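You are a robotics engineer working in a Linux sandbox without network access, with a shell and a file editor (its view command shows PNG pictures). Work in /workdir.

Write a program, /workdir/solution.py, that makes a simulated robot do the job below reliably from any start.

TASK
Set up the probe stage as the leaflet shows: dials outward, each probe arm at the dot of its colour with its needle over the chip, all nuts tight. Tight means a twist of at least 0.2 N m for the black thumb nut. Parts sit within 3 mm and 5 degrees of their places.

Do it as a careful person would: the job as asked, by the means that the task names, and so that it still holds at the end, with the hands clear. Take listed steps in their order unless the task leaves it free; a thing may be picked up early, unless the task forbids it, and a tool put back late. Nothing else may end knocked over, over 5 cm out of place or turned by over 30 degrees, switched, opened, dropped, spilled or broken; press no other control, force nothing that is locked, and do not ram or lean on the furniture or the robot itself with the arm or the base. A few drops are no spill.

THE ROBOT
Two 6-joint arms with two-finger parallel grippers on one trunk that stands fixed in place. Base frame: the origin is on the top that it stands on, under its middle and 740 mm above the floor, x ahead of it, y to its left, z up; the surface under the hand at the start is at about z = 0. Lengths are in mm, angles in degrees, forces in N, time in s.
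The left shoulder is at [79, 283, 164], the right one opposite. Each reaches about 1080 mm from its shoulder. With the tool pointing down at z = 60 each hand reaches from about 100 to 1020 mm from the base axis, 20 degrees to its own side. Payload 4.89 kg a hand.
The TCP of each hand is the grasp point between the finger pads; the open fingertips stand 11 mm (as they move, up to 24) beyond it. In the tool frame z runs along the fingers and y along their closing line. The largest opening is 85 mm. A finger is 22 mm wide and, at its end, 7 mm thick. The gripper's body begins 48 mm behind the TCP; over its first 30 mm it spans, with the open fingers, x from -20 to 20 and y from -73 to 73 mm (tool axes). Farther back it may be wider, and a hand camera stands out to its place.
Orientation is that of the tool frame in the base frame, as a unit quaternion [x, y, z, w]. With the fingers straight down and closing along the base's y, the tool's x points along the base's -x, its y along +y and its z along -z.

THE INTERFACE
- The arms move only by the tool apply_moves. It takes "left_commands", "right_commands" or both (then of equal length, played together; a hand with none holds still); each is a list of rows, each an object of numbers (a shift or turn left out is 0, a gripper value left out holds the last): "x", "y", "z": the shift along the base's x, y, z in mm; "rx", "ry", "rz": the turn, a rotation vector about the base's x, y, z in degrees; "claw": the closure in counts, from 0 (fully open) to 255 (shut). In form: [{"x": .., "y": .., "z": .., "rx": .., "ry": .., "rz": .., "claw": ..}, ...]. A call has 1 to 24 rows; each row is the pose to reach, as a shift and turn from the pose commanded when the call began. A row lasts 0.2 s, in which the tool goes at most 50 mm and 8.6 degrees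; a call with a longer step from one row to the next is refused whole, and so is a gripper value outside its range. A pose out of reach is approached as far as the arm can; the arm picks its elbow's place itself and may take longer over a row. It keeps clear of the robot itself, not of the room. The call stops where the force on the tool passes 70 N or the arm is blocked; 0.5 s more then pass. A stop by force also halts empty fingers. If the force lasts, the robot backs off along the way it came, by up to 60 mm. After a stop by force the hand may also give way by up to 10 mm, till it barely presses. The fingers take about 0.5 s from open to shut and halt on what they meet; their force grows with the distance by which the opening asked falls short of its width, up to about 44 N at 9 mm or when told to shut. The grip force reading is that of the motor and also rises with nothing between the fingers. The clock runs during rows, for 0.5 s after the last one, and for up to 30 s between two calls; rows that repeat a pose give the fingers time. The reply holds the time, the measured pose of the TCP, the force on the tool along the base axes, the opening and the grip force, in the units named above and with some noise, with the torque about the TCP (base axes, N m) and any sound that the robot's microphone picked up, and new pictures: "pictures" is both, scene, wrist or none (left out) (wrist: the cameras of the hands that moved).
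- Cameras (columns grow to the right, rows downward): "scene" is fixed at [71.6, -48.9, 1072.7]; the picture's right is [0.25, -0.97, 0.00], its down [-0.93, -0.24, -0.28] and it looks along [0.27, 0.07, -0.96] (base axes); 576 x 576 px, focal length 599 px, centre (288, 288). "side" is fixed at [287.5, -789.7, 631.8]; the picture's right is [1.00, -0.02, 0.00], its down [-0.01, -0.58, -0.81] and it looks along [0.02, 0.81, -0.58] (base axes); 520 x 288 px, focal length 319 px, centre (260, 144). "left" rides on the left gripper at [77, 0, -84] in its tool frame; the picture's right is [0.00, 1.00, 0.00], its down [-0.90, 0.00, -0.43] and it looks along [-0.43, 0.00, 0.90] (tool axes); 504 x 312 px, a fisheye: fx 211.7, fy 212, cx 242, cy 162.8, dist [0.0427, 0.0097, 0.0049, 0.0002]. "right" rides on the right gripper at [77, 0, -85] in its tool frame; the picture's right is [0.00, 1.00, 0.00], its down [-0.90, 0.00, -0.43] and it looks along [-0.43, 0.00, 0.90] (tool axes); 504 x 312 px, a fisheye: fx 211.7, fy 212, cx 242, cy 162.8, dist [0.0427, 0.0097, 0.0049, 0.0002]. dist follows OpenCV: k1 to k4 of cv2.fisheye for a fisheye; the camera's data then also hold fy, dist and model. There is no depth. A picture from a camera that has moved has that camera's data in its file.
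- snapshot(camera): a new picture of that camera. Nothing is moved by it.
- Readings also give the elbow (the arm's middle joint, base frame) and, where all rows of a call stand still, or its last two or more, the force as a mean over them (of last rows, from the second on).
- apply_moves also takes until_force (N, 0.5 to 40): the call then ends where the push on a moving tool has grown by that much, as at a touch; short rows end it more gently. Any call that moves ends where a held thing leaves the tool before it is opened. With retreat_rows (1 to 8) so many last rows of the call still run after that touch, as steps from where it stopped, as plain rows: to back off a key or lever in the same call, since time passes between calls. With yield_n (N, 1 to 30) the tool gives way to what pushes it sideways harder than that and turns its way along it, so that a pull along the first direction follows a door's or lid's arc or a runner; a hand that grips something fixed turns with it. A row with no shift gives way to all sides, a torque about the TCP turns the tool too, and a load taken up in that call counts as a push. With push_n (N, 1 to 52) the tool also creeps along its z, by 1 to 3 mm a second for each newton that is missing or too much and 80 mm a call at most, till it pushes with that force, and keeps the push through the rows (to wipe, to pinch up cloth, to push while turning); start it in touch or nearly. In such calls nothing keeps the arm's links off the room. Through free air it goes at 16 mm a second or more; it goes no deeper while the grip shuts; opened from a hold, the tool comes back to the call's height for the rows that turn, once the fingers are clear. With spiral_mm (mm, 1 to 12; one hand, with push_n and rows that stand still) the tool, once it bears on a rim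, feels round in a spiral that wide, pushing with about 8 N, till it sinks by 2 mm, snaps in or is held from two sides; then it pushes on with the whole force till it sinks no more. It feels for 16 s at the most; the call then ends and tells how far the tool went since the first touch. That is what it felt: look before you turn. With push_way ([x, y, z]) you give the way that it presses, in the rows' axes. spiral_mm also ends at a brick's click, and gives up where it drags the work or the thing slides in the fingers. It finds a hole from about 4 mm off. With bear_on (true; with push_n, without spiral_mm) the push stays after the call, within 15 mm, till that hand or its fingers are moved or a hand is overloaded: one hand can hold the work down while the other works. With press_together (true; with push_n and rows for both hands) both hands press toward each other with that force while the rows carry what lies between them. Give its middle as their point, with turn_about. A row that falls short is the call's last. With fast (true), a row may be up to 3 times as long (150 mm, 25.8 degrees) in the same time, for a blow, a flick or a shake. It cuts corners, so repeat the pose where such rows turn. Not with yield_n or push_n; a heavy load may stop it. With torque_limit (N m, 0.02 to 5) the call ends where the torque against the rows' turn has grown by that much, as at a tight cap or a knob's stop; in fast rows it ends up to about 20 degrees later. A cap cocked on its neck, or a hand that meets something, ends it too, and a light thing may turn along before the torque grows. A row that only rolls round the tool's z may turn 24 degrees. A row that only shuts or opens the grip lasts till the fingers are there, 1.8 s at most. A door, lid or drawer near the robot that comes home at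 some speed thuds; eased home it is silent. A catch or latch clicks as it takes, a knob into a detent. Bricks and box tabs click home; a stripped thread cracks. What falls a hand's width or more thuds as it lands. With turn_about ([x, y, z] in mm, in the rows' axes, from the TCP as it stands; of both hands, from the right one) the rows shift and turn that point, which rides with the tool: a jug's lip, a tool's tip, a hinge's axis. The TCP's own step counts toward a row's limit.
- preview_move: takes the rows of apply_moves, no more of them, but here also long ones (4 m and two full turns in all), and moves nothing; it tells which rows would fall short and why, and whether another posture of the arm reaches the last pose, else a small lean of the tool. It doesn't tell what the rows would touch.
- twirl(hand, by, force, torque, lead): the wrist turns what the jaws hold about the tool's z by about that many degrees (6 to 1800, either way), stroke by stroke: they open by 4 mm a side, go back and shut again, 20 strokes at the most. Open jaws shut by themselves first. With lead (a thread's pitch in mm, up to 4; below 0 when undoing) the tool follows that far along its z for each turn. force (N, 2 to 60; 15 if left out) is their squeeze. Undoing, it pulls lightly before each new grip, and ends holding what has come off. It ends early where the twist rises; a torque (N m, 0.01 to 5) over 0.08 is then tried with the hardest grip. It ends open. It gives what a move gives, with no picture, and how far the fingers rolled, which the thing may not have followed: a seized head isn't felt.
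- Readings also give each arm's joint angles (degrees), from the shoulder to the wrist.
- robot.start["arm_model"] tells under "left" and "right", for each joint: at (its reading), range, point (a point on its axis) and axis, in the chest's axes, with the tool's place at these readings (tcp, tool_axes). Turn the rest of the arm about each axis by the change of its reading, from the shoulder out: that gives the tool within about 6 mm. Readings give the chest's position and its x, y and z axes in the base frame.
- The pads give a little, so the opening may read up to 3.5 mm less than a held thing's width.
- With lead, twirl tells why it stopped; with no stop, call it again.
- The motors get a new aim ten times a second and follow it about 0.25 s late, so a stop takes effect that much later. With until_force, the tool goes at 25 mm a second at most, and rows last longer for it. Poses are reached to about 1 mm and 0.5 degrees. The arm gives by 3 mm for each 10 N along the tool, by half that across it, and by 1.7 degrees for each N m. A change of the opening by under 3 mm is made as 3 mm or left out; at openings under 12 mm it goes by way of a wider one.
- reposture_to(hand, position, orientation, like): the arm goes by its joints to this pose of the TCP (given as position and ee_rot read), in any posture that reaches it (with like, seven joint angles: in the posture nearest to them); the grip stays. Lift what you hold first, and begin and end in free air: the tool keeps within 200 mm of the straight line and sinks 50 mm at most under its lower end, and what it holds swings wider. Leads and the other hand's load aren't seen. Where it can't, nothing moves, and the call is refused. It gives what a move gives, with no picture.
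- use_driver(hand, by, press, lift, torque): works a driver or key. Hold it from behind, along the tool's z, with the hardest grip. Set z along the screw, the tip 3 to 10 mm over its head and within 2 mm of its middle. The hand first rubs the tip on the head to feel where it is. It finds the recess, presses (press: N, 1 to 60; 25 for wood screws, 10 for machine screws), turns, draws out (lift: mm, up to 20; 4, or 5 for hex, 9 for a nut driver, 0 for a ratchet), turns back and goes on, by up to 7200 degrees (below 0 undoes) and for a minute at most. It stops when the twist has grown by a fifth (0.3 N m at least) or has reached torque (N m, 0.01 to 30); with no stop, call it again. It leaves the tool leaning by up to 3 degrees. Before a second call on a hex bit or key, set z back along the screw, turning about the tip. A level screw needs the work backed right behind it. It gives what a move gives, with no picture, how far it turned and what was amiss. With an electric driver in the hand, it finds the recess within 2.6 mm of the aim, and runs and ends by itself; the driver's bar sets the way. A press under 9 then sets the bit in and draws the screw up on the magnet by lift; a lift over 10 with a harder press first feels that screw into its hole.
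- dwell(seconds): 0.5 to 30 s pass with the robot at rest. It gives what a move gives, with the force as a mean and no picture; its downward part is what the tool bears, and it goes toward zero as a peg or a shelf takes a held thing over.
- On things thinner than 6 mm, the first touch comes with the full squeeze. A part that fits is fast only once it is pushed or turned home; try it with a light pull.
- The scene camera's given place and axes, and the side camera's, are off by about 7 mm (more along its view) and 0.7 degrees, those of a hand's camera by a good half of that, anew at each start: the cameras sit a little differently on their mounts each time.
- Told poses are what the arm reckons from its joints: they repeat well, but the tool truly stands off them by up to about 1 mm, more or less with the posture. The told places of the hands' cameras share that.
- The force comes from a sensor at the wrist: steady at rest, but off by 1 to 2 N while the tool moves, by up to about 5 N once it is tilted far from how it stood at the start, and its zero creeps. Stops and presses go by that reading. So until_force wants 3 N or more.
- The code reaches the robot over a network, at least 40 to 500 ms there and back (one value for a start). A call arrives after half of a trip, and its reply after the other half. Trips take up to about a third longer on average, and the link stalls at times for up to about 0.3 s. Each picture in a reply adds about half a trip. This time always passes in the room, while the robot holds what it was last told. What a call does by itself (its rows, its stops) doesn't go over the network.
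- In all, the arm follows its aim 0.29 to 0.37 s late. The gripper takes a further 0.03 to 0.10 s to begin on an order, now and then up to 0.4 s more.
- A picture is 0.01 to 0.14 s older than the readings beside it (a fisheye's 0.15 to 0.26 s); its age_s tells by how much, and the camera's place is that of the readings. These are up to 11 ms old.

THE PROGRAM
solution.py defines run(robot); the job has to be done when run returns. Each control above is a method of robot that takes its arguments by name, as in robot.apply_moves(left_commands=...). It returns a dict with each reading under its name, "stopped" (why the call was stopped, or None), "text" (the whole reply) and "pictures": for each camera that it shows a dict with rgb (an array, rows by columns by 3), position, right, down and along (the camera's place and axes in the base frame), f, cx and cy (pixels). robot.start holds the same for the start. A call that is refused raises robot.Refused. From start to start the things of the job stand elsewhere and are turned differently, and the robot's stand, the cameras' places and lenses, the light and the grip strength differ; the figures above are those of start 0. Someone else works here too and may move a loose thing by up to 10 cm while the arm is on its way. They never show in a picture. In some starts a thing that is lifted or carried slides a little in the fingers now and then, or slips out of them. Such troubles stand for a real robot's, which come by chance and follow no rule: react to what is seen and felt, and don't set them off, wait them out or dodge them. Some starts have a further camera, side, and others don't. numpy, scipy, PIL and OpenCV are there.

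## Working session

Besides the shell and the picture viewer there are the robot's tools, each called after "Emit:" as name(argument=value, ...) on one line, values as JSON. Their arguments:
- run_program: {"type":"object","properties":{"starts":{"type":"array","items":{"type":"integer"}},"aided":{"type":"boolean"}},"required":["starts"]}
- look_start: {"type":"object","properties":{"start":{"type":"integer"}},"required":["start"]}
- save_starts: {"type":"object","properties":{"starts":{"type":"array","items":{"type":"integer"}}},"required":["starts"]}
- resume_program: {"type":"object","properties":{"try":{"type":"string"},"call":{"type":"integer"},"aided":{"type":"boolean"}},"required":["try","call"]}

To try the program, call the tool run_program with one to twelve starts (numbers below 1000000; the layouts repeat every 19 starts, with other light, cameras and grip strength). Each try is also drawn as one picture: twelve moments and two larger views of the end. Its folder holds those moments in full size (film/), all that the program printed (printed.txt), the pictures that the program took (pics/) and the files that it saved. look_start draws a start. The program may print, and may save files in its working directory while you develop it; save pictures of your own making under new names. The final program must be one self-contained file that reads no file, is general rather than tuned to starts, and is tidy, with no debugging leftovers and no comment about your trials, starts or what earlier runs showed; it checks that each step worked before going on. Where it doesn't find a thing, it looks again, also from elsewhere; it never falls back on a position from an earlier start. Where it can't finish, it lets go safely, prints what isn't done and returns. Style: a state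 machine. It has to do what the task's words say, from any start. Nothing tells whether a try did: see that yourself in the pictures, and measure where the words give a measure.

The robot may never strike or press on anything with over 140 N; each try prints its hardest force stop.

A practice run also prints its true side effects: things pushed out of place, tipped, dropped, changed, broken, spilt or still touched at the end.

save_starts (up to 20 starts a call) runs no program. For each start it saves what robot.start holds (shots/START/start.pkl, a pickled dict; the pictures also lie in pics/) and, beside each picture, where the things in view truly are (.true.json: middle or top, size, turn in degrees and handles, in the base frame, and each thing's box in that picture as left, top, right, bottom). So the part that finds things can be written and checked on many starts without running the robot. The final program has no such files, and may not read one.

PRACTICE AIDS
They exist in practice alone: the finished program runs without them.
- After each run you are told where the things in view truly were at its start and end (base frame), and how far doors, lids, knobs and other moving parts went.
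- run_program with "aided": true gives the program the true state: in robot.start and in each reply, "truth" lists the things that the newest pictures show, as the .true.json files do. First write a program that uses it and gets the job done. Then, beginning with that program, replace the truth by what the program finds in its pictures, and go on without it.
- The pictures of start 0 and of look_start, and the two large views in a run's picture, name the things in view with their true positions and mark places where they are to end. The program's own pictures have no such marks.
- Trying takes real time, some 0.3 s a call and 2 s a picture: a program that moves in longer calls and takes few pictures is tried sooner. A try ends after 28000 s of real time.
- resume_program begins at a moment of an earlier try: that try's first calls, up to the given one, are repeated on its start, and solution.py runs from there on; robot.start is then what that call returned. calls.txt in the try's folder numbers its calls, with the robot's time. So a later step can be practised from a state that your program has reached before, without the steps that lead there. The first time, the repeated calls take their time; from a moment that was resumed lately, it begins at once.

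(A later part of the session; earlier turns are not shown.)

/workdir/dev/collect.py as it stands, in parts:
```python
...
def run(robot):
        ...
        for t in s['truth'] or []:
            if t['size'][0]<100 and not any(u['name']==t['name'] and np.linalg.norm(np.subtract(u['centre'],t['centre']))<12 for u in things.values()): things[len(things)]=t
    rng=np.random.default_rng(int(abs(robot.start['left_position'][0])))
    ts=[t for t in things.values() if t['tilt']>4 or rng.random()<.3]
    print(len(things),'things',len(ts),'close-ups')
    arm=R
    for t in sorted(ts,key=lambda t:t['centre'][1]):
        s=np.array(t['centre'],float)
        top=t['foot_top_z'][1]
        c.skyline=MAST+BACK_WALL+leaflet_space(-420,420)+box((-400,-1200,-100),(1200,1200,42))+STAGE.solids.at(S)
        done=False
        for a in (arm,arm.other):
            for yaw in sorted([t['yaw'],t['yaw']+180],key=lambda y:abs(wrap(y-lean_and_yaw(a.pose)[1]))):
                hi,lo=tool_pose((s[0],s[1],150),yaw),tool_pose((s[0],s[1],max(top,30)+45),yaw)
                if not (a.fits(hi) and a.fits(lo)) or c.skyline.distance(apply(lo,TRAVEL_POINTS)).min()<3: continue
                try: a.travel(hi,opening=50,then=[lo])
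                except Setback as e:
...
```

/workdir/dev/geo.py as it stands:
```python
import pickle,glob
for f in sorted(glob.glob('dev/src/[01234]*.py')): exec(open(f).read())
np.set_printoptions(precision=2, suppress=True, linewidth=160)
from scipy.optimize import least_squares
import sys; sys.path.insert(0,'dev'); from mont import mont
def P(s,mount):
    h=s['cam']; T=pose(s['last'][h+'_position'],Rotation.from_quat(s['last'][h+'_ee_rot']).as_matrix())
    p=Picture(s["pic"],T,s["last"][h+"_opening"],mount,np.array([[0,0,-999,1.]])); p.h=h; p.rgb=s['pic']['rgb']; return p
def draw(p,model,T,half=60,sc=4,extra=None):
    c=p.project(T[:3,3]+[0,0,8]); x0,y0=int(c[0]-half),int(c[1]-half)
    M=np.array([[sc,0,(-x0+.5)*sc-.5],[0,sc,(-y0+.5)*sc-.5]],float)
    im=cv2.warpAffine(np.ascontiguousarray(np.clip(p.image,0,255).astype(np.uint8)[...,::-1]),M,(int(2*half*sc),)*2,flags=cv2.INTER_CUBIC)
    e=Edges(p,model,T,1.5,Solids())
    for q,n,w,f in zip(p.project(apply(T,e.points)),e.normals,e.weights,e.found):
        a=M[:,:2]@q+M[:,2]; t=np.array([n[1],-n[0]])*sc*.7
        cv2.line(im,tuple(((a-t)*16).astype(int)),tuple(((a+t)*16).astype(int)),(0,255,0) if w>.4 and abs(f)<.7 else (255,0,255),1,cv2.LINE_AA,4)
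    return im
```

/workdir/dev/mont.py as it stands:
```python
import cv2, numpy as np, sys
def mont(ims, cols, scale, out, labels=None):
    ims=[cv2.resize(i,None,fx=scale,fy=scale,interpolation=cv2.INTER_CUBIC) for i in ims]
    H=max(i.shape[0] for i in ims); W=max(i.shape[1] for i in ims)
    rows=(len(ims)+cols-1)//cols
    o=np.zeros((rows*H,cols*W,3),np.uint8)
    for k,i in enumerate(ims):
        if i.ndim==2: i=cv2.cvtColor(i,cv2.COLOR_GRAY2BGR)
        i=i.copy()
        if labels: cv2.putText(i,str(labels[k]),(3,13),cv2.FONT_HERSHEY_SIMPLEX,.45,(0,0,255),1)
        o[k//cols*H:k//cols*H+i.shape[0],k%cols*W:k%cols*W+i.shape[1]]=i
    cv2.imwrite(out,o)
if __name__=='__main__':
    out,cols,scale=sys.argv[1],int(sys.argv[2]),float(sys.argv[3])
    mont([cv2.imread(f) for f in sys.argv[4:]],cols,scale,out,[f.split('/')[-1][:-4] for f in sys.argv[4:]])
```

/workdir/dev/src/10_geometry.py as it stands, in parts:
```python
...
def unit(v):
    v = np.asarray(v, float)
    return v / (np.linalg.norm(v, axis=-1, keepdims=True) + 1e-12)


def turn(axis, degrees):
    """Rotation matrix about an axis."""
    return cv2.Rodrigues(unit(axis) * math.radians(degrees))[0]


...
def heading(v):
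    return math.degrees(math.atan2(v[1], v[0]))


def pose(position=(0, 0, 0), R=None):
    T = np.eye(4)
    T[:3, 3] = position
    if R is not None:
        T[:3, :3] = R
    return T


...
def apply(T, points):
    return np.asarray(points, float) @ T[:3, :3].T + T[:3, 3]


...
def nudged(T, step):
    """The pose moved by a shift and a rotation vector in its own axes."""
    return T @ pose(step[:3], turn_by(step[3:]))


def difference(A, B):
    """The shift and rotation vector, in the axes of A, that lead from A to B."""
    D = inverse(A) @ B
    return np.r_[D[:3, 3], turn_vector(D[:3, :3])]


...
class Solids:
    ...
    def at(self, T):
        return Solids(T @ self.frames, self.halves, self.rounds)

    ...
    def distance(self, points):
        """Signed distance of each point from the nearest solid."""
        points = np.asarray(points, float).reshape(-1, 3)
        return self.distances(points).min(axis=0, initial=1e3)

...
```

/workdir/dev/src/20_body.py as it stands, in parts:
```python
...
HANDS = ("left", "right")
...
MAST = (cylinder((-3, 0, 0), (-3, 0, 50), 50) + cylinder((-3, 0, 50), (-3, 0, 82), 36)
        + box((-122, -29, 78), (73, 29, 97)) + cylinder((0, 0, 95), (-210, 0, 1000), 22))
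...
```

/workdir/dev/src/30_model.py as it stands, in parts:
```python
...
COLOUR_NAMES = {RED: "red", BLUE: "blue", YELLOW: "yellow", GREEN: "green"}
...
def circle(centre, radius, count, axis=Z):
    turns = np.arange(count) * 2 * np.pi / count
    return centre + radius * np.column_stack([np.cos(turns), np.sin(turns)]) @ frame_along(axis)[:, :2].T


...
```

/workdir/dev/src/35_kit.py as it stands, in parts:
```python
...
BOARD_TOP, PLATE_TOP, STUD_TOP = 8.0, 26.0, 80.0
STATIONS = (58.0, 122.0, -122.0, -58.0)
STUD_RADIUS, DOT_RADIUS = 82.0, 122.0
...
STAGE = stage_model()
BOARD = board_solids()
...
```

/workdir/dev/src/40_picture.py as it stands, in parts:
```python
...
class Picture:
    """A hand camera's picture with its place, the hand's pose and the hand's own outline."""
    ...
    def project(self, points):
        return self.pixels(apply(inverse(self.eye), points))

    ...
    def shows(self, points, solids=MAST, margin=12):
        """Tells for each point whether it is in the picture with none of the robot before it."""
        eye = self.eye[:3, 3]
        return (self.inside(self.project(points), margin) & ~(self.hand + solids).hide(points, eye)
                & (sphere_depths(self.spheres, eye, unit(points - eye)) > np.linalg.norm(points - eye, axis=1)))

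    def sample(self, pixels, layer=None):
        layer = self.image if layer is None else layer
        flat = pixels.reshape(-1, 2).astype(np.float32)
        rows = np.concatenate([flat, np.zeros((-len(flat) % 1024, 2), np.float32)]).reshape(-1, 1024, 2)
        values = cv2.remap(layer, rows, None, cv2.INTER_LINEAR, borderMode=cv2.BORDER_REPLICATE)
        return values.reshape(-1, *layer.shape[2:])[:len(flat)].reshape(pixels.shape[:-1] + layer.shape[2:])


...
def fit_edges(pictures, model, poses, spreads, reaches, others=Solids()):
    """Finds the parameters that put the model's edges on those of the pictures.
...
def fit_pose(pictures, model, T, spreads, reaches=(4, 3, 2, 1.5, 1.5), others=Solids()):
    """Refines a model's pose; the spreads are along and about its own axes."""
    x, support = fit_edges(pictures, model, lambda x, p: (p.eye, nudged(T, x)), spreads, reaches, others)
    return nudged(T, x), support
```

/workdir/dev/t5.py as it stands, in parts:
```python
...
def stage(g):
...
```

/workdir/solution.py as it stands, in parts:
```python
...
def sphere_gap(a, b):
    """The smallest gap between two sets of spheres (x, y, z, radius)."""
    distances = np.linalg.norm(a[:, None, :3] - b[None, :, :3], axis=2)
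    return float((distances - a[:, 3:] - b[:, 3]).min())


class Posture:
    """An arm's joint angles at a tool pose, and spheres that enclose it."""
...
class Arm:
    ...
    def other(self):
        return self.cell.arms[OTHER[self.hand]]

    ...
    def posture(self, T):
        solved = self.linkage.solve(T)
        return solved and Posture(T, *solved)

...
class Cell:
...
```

```bash
cd /workdir; cat > dev/t9.py <<'E'
import pickle,glob,re,collections
exec(open('solution.py').read())
import types
rows=[]
for f in sorted(glob.glob('runs/008_*/log.pkl')):
    k=int(f.split('start')[1].split('/')[0]); st=pickle.load(open(f'shots/{k}/start.pkl','rb'))
    c=Cell(types.SimpleNamespace(start=st)); seen=set()
    for l in pickle.load(open(f,'rb')):
        a=c.arms[l['hand']]; bad='fall short' in l['text']
        if 'joint 6' in l['text']: continue
        m=re.search(r'row (\d+)',l['text']); W=[l['way'][int(m.group(1))-1]] if bad else l['way']
        best=None
        for T in W:
            p=a.posture(T); A,B=p.spheres[Posture.FOREARM:],p.links[:Posture.TRUNK]
            D=np.linalg.norm(A[:,None,:3]-B[None,:,:3],axis=2)-A[:,3:]-B[:,3]; i,j=np.unravel_index(D.argmin(),D.shape)
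            o=sphere_gap(p.spheres,a.other.posture(l['other']).spheres)
            if best is None or D.min()<best[0]: best=(round(D.min()),int(i),int(j),bad,tuple(p.joints.round().tolist()),round(o))
        rows.append(best)
for r in sorted(set(rows))[:22]: print(r)
E
python3 dev/t9.py; python3 - <<'E'
import pickle,cv2,sys,numpy as np
sys.path.insert(0,'dev'); from mont import mont
import os; os.chdir('/workdir'); sys.path.insert(0,'dev')
E
python3 dev/mont.py v/a.png 3 1 $(ls shots/*/pics/*side.png | head -12)
```

```text
(25, 13, 9, True, (5.0, -45.0, 151.0, 95.0, 110.0, 130.0), 428)
(25, 13, 9, True, (5.0, -45.0, 151.0, 95.0, 110.0, 130.0), 453)
(25, 13, 9, True, (5.0, -45.0, 151.0, 95.0, 110.0, 130.0), 514)
(29, 13, 9, True, (-15.0, -44.0, 147.0, 89.0, 103.0, 129.0), 356)
(29, 13, 9, True, (-15.0, -44.0, 147.0, 89.0, 103.0, 129.0), 419)
(29, 13, 9, True, (-15.0, -44.0, 147.0, 89.0, 103.0, 129.0), 421)
(29, 13, 9, True, (-15.0, -44.0, 147.0, 89.0, 103.0, 129.0), 447)
(29, 13, 9, True, (-15.0, -44.0, 147.0, 89.0, 103.0, 129.0), 448)
(29, 13, 9, True, (-12.0, -45.0, 148.0, 92.0, 101.0, 116.0), 373)
(29, 13, 9, True, (-12.0, -45.0, 148.0, 92.0, 101.0, 116.0), 438)
(29, 13, 9, True, (-12.0, -45.0, 148.0, 92.0, 101.0, 116.0), 465)
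(30, 17, 9, False, (-23.0, -47.0, 146.0, 98.0, 96.0, -5.0), 322)
(32, 17, 10, False, (1.0, -32.0, 154.0, 122.0, 90.0, 2.0), 502)
(33, 17, 8, False, (-30.0, -48.0, 153.0, 104.0, 90.0, -60.0), 286)
(36, 15, 8, True, (23.0, -64.0, 142.0, 81.0, 110.0, 82.0), 398)
(36, 15, 8, True, (23.0, -64.0, 142.0, 81.0, 110.0, 82.0), 399)
(36, 15, 8, True, (23.0, -64.0, 142.0, 81.0, 110.0, 82.0), 400)
(36, 15, 8, True, (23.0, -64.0, 142.0, 81.0, 110.0, 82.0), 401)
(36, 15, 8, True, (23.0, -64.0, 142.0, 81.0, 110.0, 82.0), 402)
(36, 15, 8, True, (23.0, -64.0, 142.0, 81.0, 110.0, 82.0), 412)
(36, 15, 8, True, (23.0, -64.0, 142.0, 81.0, 110.0, 82.0), 413)
(36, 15, 8, True, (23.0, -64.0, 142.0, 81.0, 110.0, 82.0), 458)
```

View /workdir/v/a.png

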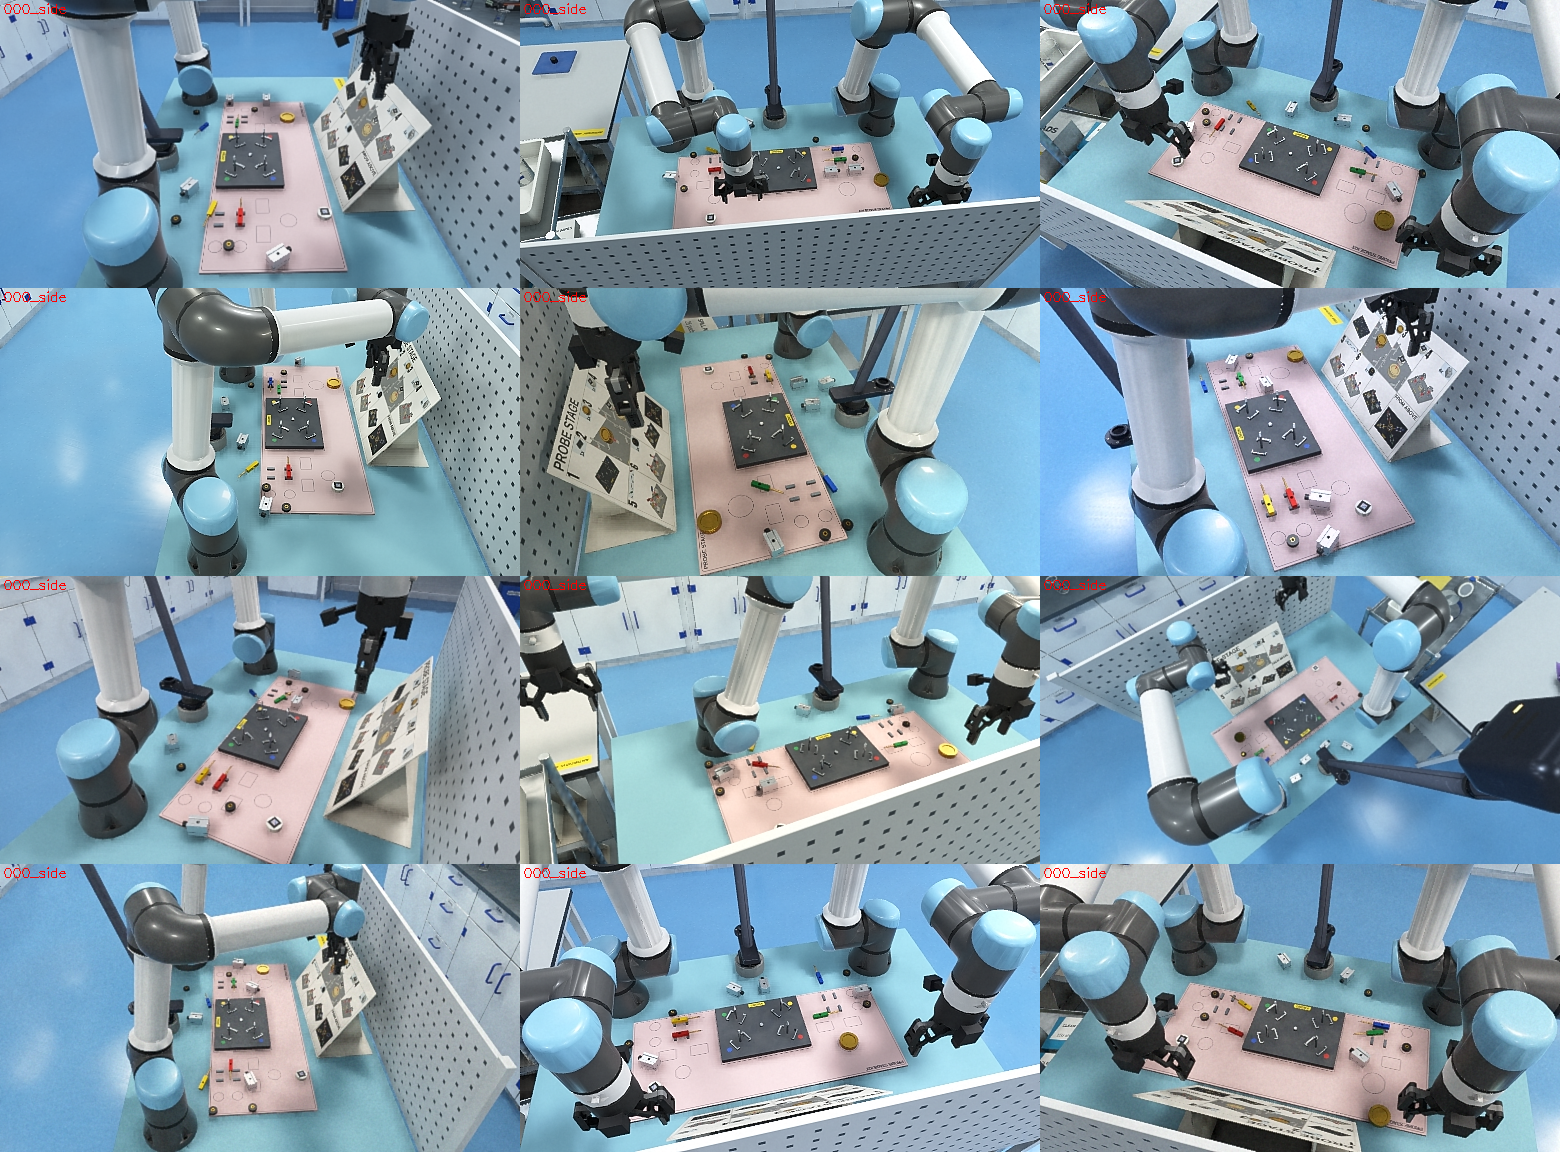

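```bash
cd /workdir; python3 - <<'E'
import pickle,cv2,sys,glob,numpy as np
sys.path.insert(0,'dev'); from mont import mont
ims=[];lab=[]
for f in sorted(glob.glob('runs/00[78]_*/shots.pkl')):
    S=pickle.load(open(f,'rb'))
    for k in (6,16): ims.append(S[k]['data']['rgb'][...,::-1]); lab.append(f.split('/')[1]+' '+S[k]['hand'])
mont(ims,4,.9,'v/a.png',lab)
E
```

```text
(no output)
```

View /workdir/v/a.png

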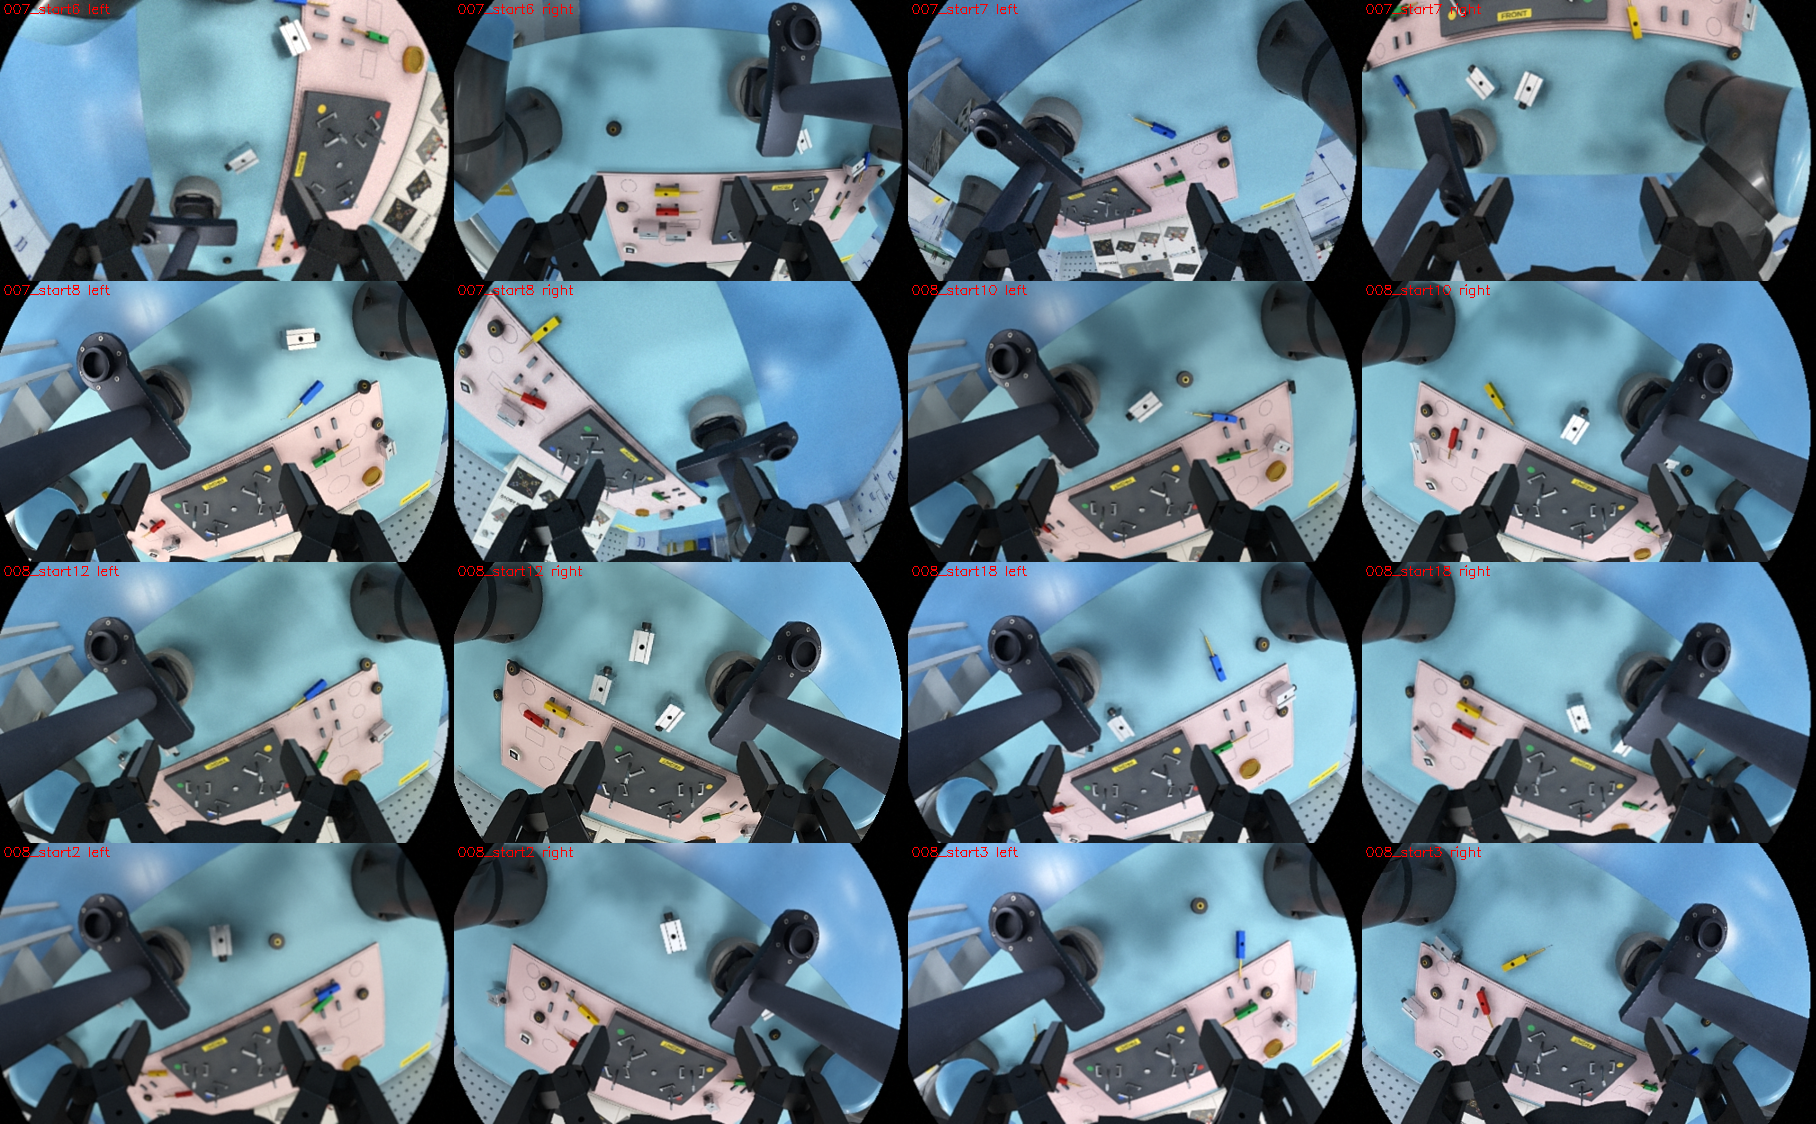

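```bash
cd /workdir; cat > dev/src/44_stage.py <<'E'
# --------------------------------------------------------------------------------------
# Finding the stage, and the cameras' places on their mounts
# --------------------------------------------------------------------------------------

def level_grid(x0, x1, y0, y1, z, spacing):
    xs, ys = np.meshgrid(np.arange(x0, x1, spacing), np.arange(y0, y1, spacing))
    return np.stack([xs, ys, np.full(xs.shape, z)], axis=-1)


def yellowness(rgb):
    return np.log((rgb[..., :2].min(axis=-1) + 8) / (rgb[..., 2] + 8))


def find_stage(picture):
    """Looks for a dark rectangle of the plate's size with a yellow label at its front."""
    spacing = 3.0
    grid = level_grid(90, 560, -450, 450, PLATE_TOP, spacing)
    shown = picture.shows(grid.reshape(-1, 3), margin=4).reshape(grid.shape[:2])
    brightness = picture.sample(picture.project(grid)).mean(axis=2)
    best, best_support = None, 0.3
    for share in (0.7, 0.6, 0.5):
        dark = (shown & (brightness < share * np.percentile(brightness[shown], 80))).astype(np.uint8)
        dark = cv2.morphologyEx(ndimage.binary_fill_holes(dark).astype(np.uint8), cv2.MORPH_OPEN, np.ones((13, 13)))
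        for contour in cv2.findContours(dark, cv2.RETR_EXTERNAL, cv2.CHAIN_APPROX_SIMPLE)[0]:
            centre, size, yaw = cv2.minAreaRect(contour)
            if np.abs(np.sort(size) * spacing - [190, 260]).max() > 35:
                continue
            yaw += 90 * (size[0] > size[1])
            guesses = [pose((*(grid[0, 0, :2] + np.multiply(centre, spacing)), 0), turn(Z, yaw + half))
                       for half in (0, 180)]
            label = level_grid(-92, -72, -20, 20, PLATE_TOP, 2.0)
            guess = max(guesses, key=lambda T: yellowness(picture.sample(picture.project(apply(T, label)))).mean())
            T, support = fit_pose([picture], STAGE, guess, (10, 10, 10, 1, 1, 5), (8, 6, 4, 3, 2, 1.5))
            if support > best_support:
                best, best_support = pose((*T[:2, 3], 0), turn(Z, heading(T[:, 0]))), support
    return best


def calibrate(pictures, stage):
    """The camera's offset on its mount and the stage's pose, from pictures of the stage."""
    def poses(x, picture):
        return nudged(picture.told, x[:6]), nudged(stage, [x[6], x[7], 0, 0, 0, x[8]])

    x, support = fit_edges(pictures, STAGE, poses, (5, 5, 8, 1, 1, 1, 8, 8, 3), (12, 9, 7, 5, 4, 3, 2, 1.5, 1.5))
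    return x[:6], poses(x, pictures[0])[1], support


def dot_colours(pictures, stage):
    """The colour of the dot at each station."""
    hues = np.zeros((len(STATIONS), 3))
    for (i, direction), picture in itertools.product(enumerate(STATIONS), pictures):
        dot = apply(stage @ pose(R=turn(Z, direction)), circle((DOT_RADIUS, 0, PLATE_TOP), 3, 8))
        rgb = np.log(picture.sample(picture.project(dot[picture.shows(dot, STAGE.core)])) + 8)
        hues[i] += (rgb - rgb.mean(axis=1, keepdims=True)).sum(axis=0)
    ideal = unit([(2, -1, -1), (-1, 0, 1), (1, 1, -2), (-1, 1.5, -0.5)])
    return max(itertools.permutations(COLOUR_NAMES), key=lambda order: (unit(hues) * ideal[list(order)]).sum())


E
cat > dev/data.py <<'E'
import pickle,glob,sys,time,os
for f in sorted(glob.glob('dev/src/[01234]*.py')): exec(compile(open(f).read(),f,'exec'))
np.set_printoptions(precision=2, suppress=True, linewidth=170)
sys.path.insert(0,'dev'); from mont import mont
exec(open('dev/geo.py').read().split('return p\n')[1])
def PIC(s,mount):
    p=Picture(s['data'],s['tool'],s['opening'],mount,s['spheres']); p.tag=s['tag']; p.h=s['hand']; p.truth=s['truth']; p.rgb=s['data']['rgb']; return p
def load(d):
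    S=pickle.load(open(d+'/shots.pkl','rb'))
    if not os.path.exists(d+'/cal.pkl'):
        T=find_stage(PIC(S[0],np.zeros(6))); M={}; st={}
        for h in HANDS:
            ps=[PIC(s,np.zeros(6)) for s in S if s['tag']=='cal' and s['hand']==h]
            M[h],st[h],sup=calibrate(ps,T); print(d,h,T[:2,3],M[h],st[h][:2,3],round(heading(st[h][:,0]),2),round(sup,2),dot_colours(ps,st[h]))
        pickle.dump((M,st),open(d+'/cal.pkl','wb'))
    M,st=pickle.load(open(d+'/cal.pkl','rb'))
    return [PIC(s,M[s['hand']]) for s in S],st['left']
RUNS=sorted(os.path.dirname(f) for f in glob.glob('runs/0*/shots.pkl') if int(f[5:8])>=7)
E
python3 - <<'E'
exec(open('dev/data.py').read())
for d in RUNS:
    t=time.time(); load(d); print(time.time()-t)
E
```

```text
Traceback (most recent call last):
  File "<stdin>", line 3, in <module>
  File "<string>", line 14, in load
  File "dev/src/44_stage.py", line 44, in calibrate
    x, support = fit_edges(pictures, STAGE, poses, (5, 5, 8, 1, 1, 1, 8, 8, 3), (12, 9, 7, 5, 4, 3, 2, 1.5, 1.5))
                 ~~~~~~~~~^^^^^^^^^^^^^^^^^^^^^^^^^^^^^^^^^^^^^^^^^^^^^^^^^^^^^^^^^^^^^^^^^^^^^^^^^^^^^^^^^^^^^^^
  File "dev/src/40_picture.py", line 124, in fit_edges
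    picture.eye, T = poses(x, picture)
                     ~~~~~^^^^^^^^^^^^
  File "dev/src/44_stage.py", line 42, in poses
    return nudged(picture.told, x[:6]), nudged(stage, [x[6], x[7], 0, 0, 0, x[8]])
                                        ~~~~~~^^^^^^^^^^^^^^^^^^^^^^^^^^^^^^^^^^^^
  File "dev/src/10_geometry.py", line 62, in nudged
    return T @ pose(step[:3], turn_by(step[3:]))
           ~~^~~~~~~~~~~~~~~~~~~~~~~~~~~~~~~~~~~
ValueError: matmul: Input operand 0 does not have enough dimensions (has 0, gufunc core with signature (n?,k),(k,m?)->(n?,m?) requires 1)
```

```bash
cd /workdir; python3 - <<'E'
exec(open('dev/data.py').read())
ims=[]
for d in RUNS[:4]:
    S=pickle.load(open(d+'/shots.pkl','rb')); p=PIC(S[0],np.zeros(6)); ims.append(p.rgb[...,::-1])
    T0=pose((273,[t for t in p.truth if 'board' in t['name']][0]['centre'][1],0))
    T,s=fit_pose([p],STAGE,T0,(10,10,10,1,1,5),(8,6,4,3,2,1.5)); print(d,difference(T0,T),s)
    ims.append(draw(p,STAGE,T,100,2))
mont(ims,4,.9,'v/a.png')
E
```

```text
runs/007_start6 [-2.78 -1.23  2.11 -0.24  0.4  -0.5 ] 0.7195135298721725
runs/007_start7 [ 1.23 -2.53  1.21  0.05  0.34 -0.21] 0.7354304982272583
runs/007_start8 [-2.8  -4.    3.26 -0.11  0.5  -0.19] 0.7917896127243825
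runs/008_start10 [-4.72 -1.45  3.32  0.2   0.35 -0.22] 0.791817208192577
```

View /workdir/v/a.png

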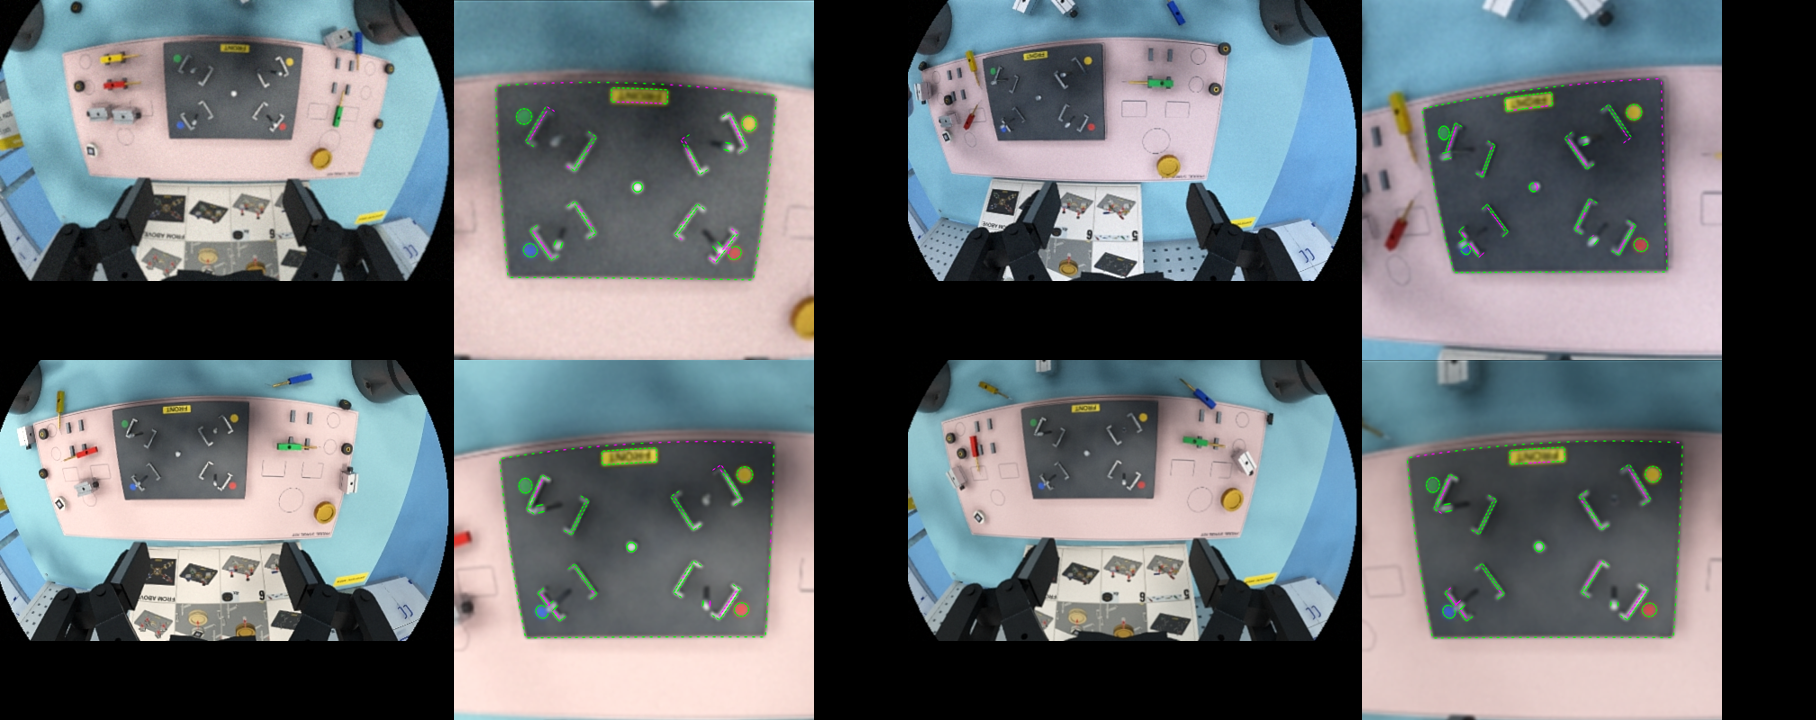

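```bash
cd /workdir; python3 - <<'E'
s=open('dev/src/44_stage.py').read()
s=s.replace('''    brightness = picture.sample(picture.project(grid)).mean(axis=2)
''','''    rgb = picture.sample(picture.project(grid))
    brightness, grey = rgb.mean(axis=2), np.abs(np.log((rgb[..., 0] + 8) / (rgb[..., 1] + 8))) < 0.2
''').replace('''        dark = (shown & (brightness < share * np.percentile(brightness[shown], 80))).astype(np.uint8)
        dark = cv2.morphologyEx(ndimage.binary_fill_holes(dark).astype(np.uint8), cv2.MORPH_OPEN, np.ones((13, 13)))
''','''        dark = shown & grey & (brightness < share * np.percentile(brightness[shown], 80))
        dark = ndimage.binary_fill_holes(ndimage.binary_closing(dark, iterations=1))
        dark = cv2.morphologyEx(dark.astype(np.uint8), cv2.MORPH_OPEN, np.ones((13, 13)))
''')
open('dev/src/44_stage.py','w').write(s)
E
python3 - <<'E'
exec(open('dev/data.py').read())
for d in RUNS:
    t=time.time(); load(d); print(time.time()-t)
E
```

```text
runs/007_start6 left [270.22  88.78] [-0.13 -0.08  1.68 -0.34  0.04 -0.41] [272.96  89.25] -0.11 0.72 (0, 2, 3, 1)
runs/007_start6 right [270.22  88.78] [ 2.23 -0.08 -0.55 -0.54  0.   -0.36] [273.54  90.73] 0.11 0.8 (0, 2, 3, 1)
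0.7948498725891113
runs/007_start7 left [ 274.21 -112.49] [ 1.63 -2.33 -1.01 -0.07  0.22 -0.08] [ 272.98 -109.5 ] -0.04 0.77 (0, 2, 3, 1)
runs/007_start7 right [ 274.21 -112.49] [ 3.36  0.28  1.47 -0.17 -0.17  0.16] [ 273.12 -110.86] 0.16 0.78 (0, 2, 3, 1)
0.6905410289764404
runs/007_start8 left [270.19 -14.  ] [ 2.28 -1.89  1.68 -0.31  0.23 -0.06] [271.77  -9.51] -0.08 0.79 (0, 2, 3, 1)
runs/007_start8 right [270.19 -14.  ] [ 1.68 -1.07  3.6  -0.61  0.28  0.02] [274.67 -10.21] 0.17 0.8 (0, 2, 3, 1)
0.6795668601989746
runs/008_start10 left [268.25 -11.45] [ 1.94  1.32  2.87 -0.15  0.04 -0.18] [272.1   -8.85] -0.14 0.77 (0, 2, 3, 1)
runs/008_start10 right [268.25 -11.45] [-2.18 -2.6   4.07 -0.03 -0.05  0.21] [273.46  -9.59] -0.1 0.78 (0, 2, 3, 1)
0.7071216106414795
runs/008_start12 left [274.35 -10.95] [-2.08 -1.37 -8.32 -0.52  0.27  0.13] [273.43 -10.64] -0.01 0.76 (0, 2, 3, 1)
runs/008_start12 right [274.35 -10.95] [ 0.21 -0.87  6.84 -0.57  0.33  0.21] [272.11 -10.56] -0.22 0.81 (0, 2, 3, 1)
0.7265865802764893
runs/008_start18 left [276.17 -10.05] [-0.46 -2.43 -0.6  -0.09 -0.07  0.2 ] [273.66 -10.25] -0.0 0.76 (0, 2, 3, 1)
runs/008_start18 right [276.17 -10.05] [-4.49  0.86  2.99 -0.24  0.01 -0.13] [272.18 -10.1 ] 0.15 0.77 (0, 2, 3, 1)
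0.7100181579589844
runs/008_start2 left [269.92 -13.51] [ 2.89  0.65 -0.56 -0.26  0.09 -0.04] [272.04 -10.32] -0.34 0.68 (0, 2, 3, 1)
runs/008_start2 right [269.92 -13.51] [ 0.59 -3.72 -0.16 -0.17 -0.16 -0.22] [273.43  -8.81] 0.04 0.79 (0, 2, 3, 1)
0.7363369464874268
runs/008_start3 left [268.59  -7.25] [-4.53  1.79  3.97 -0.06  0.11  0.57] [272.59  -9.59] -0.15 0.75 (0, 2, 3, 1)
runs/008_start3 right [268.59  -7.25] [-2.74  1.28 -2.19 -0.21  0.29  0.06] [273.98 -10.07] 0.01 0.79 (0, 2, 3, 1)
0.7684957981109619
```

```bash
cd /workdir; python3 - <<'E'
exec(open('dev/data.py').read())
ims=[];lab=[]
for d in RUNS:
    ps,st=load(d)
    for p in ps:
        if not p.tag.startswith('lo '): continue
        ts=[t for t in p.truth if t['name']==p.tag[3:]]
        if not ts: continue
        t=min(ts,key=lambda t:np.linalg.norm(p.project(np.array(t['centre']))-[242,130]))
        c=p.project(np.array(t['centre'])); h=70
        ims.append(cv2.getRectSubPix(np.ascontiguousarray(p.rgb[...,::-1]),(2*h,2*h),tuple(map(float,c)))); lab.append(d[9:]+' t%d'%t['tilt'])
mont(ims,9,1.45,'v/a.png',lab); print(len(ims))
E
```

```text
46
```

View /workdir/v/a.png

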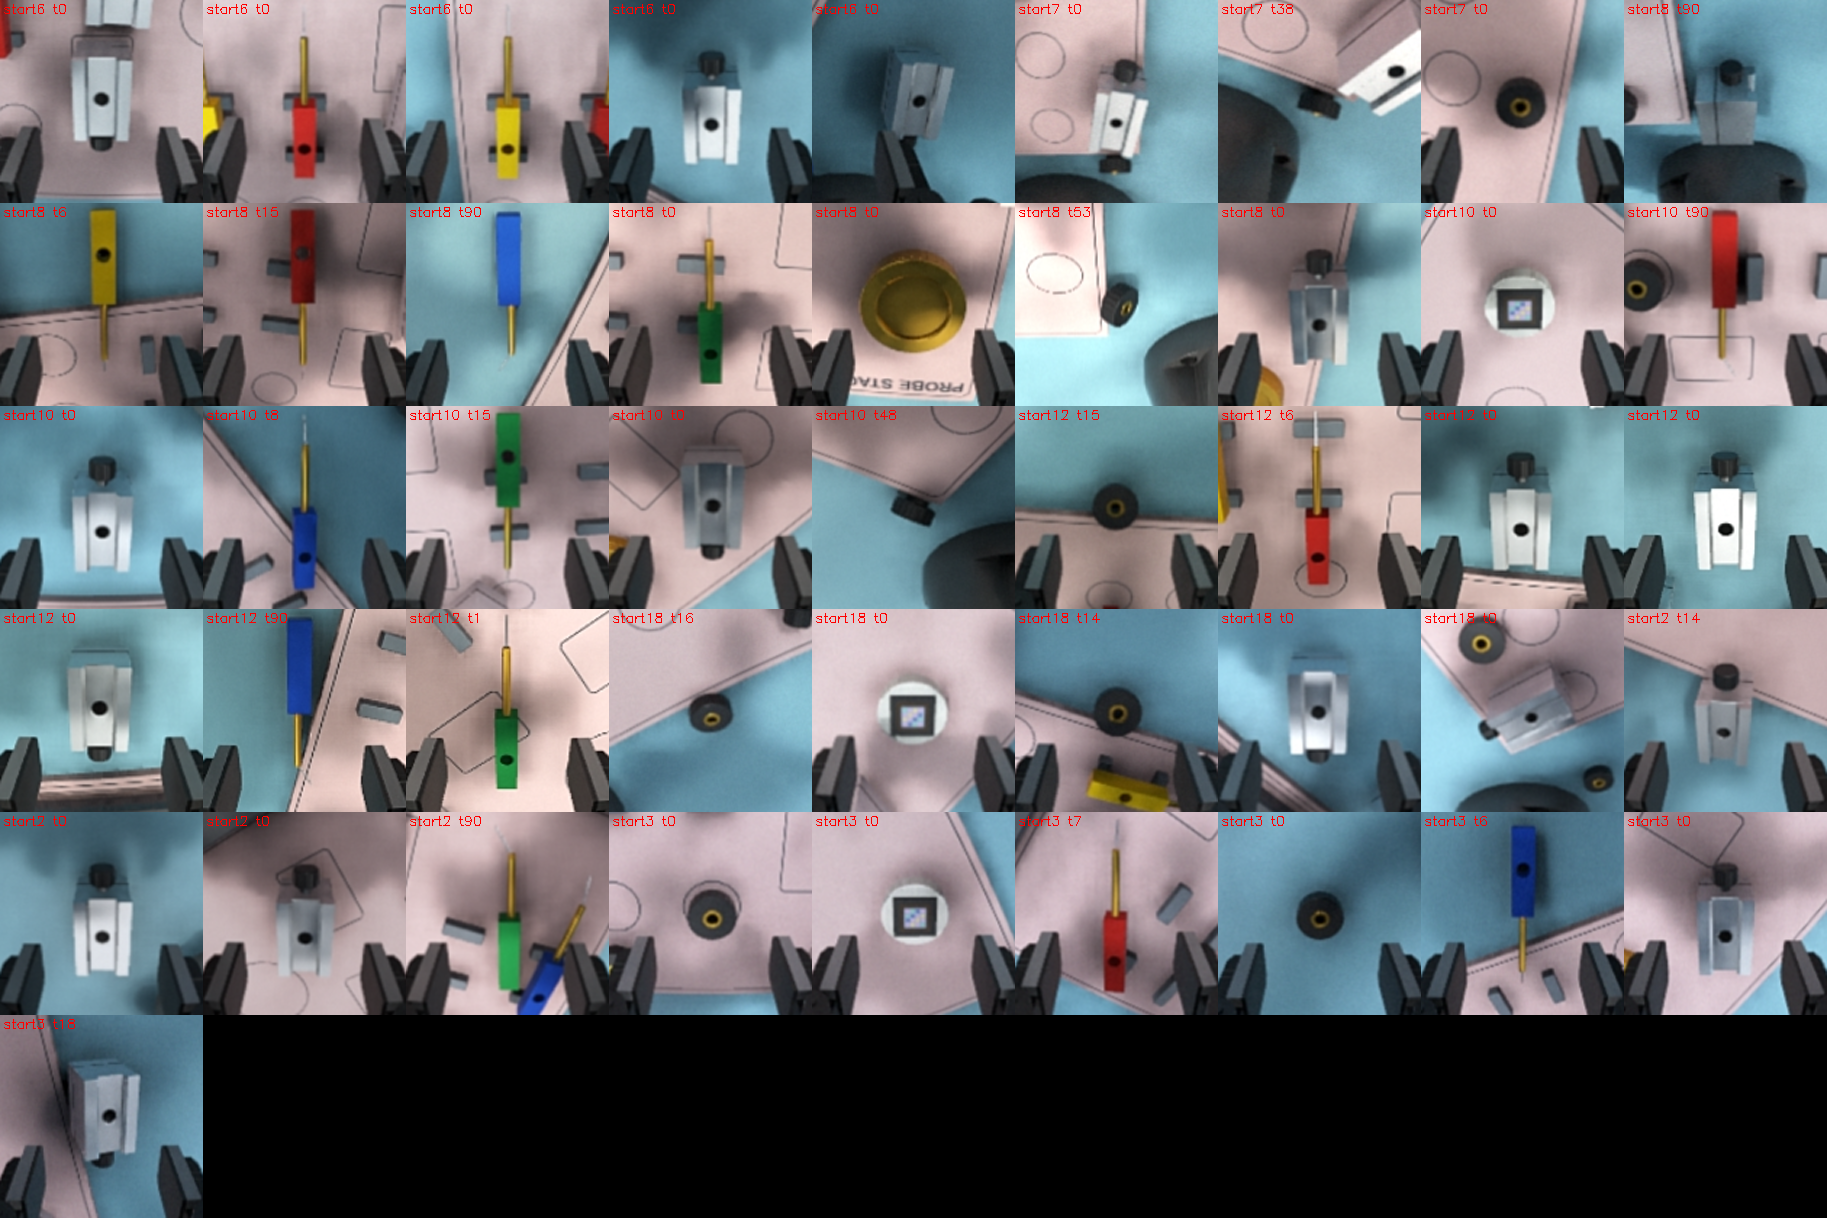

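```bash
cd /workdir; cat > dev/t10.py <<'E'
exec(open('dev/data.py').read())
D={}
def add(name,p,pts):
    pts=np.array(pts,float).reshape(-1,3); ok=p.shows(pts,MAST+STAGE.core.at(st),6)&(np.linalg.norm(pts-p.eye[:3,3],axis=1)<420)
    if ok.any(): D.setdefault(name,[]).append(p.sample(p.project(pts[ok])))
rng=np.random.default_rng(0)
for d in RUNS:
    ps,st=load(d)
    for p in ps:
        things=[t for q in ps[:21] for t in q.truth if t['size'][0]<100]; C=np.array([t['centre'] for t in things])
        q=np.c_[rng.uniform(-50,480,60),rng.uniform(-500,500,60),np.zeros(60)]; q=q[np.linalg.norm(q[:,None,:2]-C[None,:,:2],axis=2).min(1)>70]
        dd=BOARD.at(st).distance(q+[0,0,4]); ds=STAGE.solids.at(st).distance(q+[0,0,4])
        add('board',p,q[(dd<-3.9)&(ds>15)&(BOARD.at(st).distance(q+[0,0,20])>11)]+[0,0,8.2]); add('table',p,q[dd>15])
        add('plate',p,apply(st,[(0,50,26.2),(0,-60,26.2),(60,0,26.2),(-50,0,26.2)])); add('rest',p,apply(st,[(-23+10,220,16),(-76-10,-256,16)]))
        for t in p.truth:
            if t['tilt']>1: continue
            T=pose((*t['centre'][:2],t['foot_top_z'][1]),turn(Z,t['yaw'])); n=t['name']
            if 'arm' in n: add(n[:-10],p,apply(T,[(12,0,0),(40,0,0)]))
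            if 'posit' in n: add('metal',p,apply(T,[(-20,0,-4),(8,0,-4),(-7,11,0),(-7,-11,0)])); 
            if 'nut' in n: add('nut',p,apply(T,circle((0,0,0),9,3)))
            if 'chuck' in n: add('chuck',p,apply(T,[(23,0,0),(0,0,-4),(-23,0,0)]))
            if 'carrier' in n: add('white',p,apply(T,[(15,0,-2),(0,15,-2),(-15,0,-2)])); add('package',p,apply(T,[(9,0,-1),(0,9,-1)]))
cols=dict(board=(180,105,255),table=(200,200,0),plate=(90,90,90),rest=(0,128,128),red=(0,0,255),blue=(255,0,0),green=(0,160,0),yellow=(0,220,255),metal=(128,0,128),nut=(0,0,0),chuck=(0,100,180),white=(0,255,0),package=(60,60,160))
im=np.full((700,1800,3),255,np.uint8)
for n,v in D.items():
    v=np.vstack(v); L=np.log(v+6); a=L[:,0]-L[:,1]; b=L[:,2]-L[:,1]; I=v.max(1)
    print(n,len(v),'a',np.percentile(a,[2,50,98]),'b',np.percentile(b,[2,50,98]),'I',np.percentile(I,[2,50,98]))
    for x,y,i in list(zip(a,b,I))[::max(1,len(a)//1200)]:
        cv2.circle(im,(int(300+x*170),int(300-y*170)),1,cols[n],-1)
        if abs(x)<1: cv2.circle(im,(int(1300+x*550),int(690-i*2.6)),1,cols[n],-1)
for k,n in enumerate(cols): cv2.putText(im,n,(5,20+18*k),0,.55,cols[n],2)
cv2.imwrite('v/a.png',im)
E
python3 dev/t10.py
```

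```text
plate 386 a [-0.13 -0.06 -0.03] b [-0.    0.05  0.13] I [ 56.    90.59 132.57]
red 90 a [0.84 1.36 1.48] b [-0.14 -0.09  0.  ] I [104.59 169.86 253.41]
metal 1097 a [-0.12 -0.03  0.02] b [-0.03  0.02  0.09] I [ 99.89 211.45 254.97]
yellow 126 a [-0.01  0.12  0.17] b [-2.46 -1.81 -0.48] I [ 51.94 193.   248.53]
board 712 a [0.04 0.1  0.15] b [-0.03  0.01  0.05] I [147.52 221.93 254.84]
table 919 a [-0.42 -0.33 -0.25] b [0.03 0.09 0.15] I [ 92.63 192.19 242.41]
rest 198 a [-1.29  0.01  0.14] b [-1.99  0.02  0.11] I [ 54.85 128.57 195.67]
chuck 189 a [-0.    0.18  0.25] b [-1.02 -0.85 -0.2 ] I [ 46.24 179.29 254.83]
green 153 a [-1.42 -1.23 -0.55] b [-0.74 -0.63 -0.4 ] I [ 79.05 155.21 208.32]
nut 647 a [-0.21 -0.01  0.11] b [-0.21  0.01  0.11] I [ 29.25  62.68 121.47]
white 175 a [-0.05 -0.01  0.04] b [-0.05 -0.01  0.03] I [118.98 214.52 253.71]
package 117 a [-0.06 -0.01  0.05] b [-0.08  0.    0.09] I [ 38.01  67.63 144.66]
blue 65 a [-0.89 -0.74 -0.31] b [0.61 0.82 0.98] I [114.81 168.87 244.02]
```

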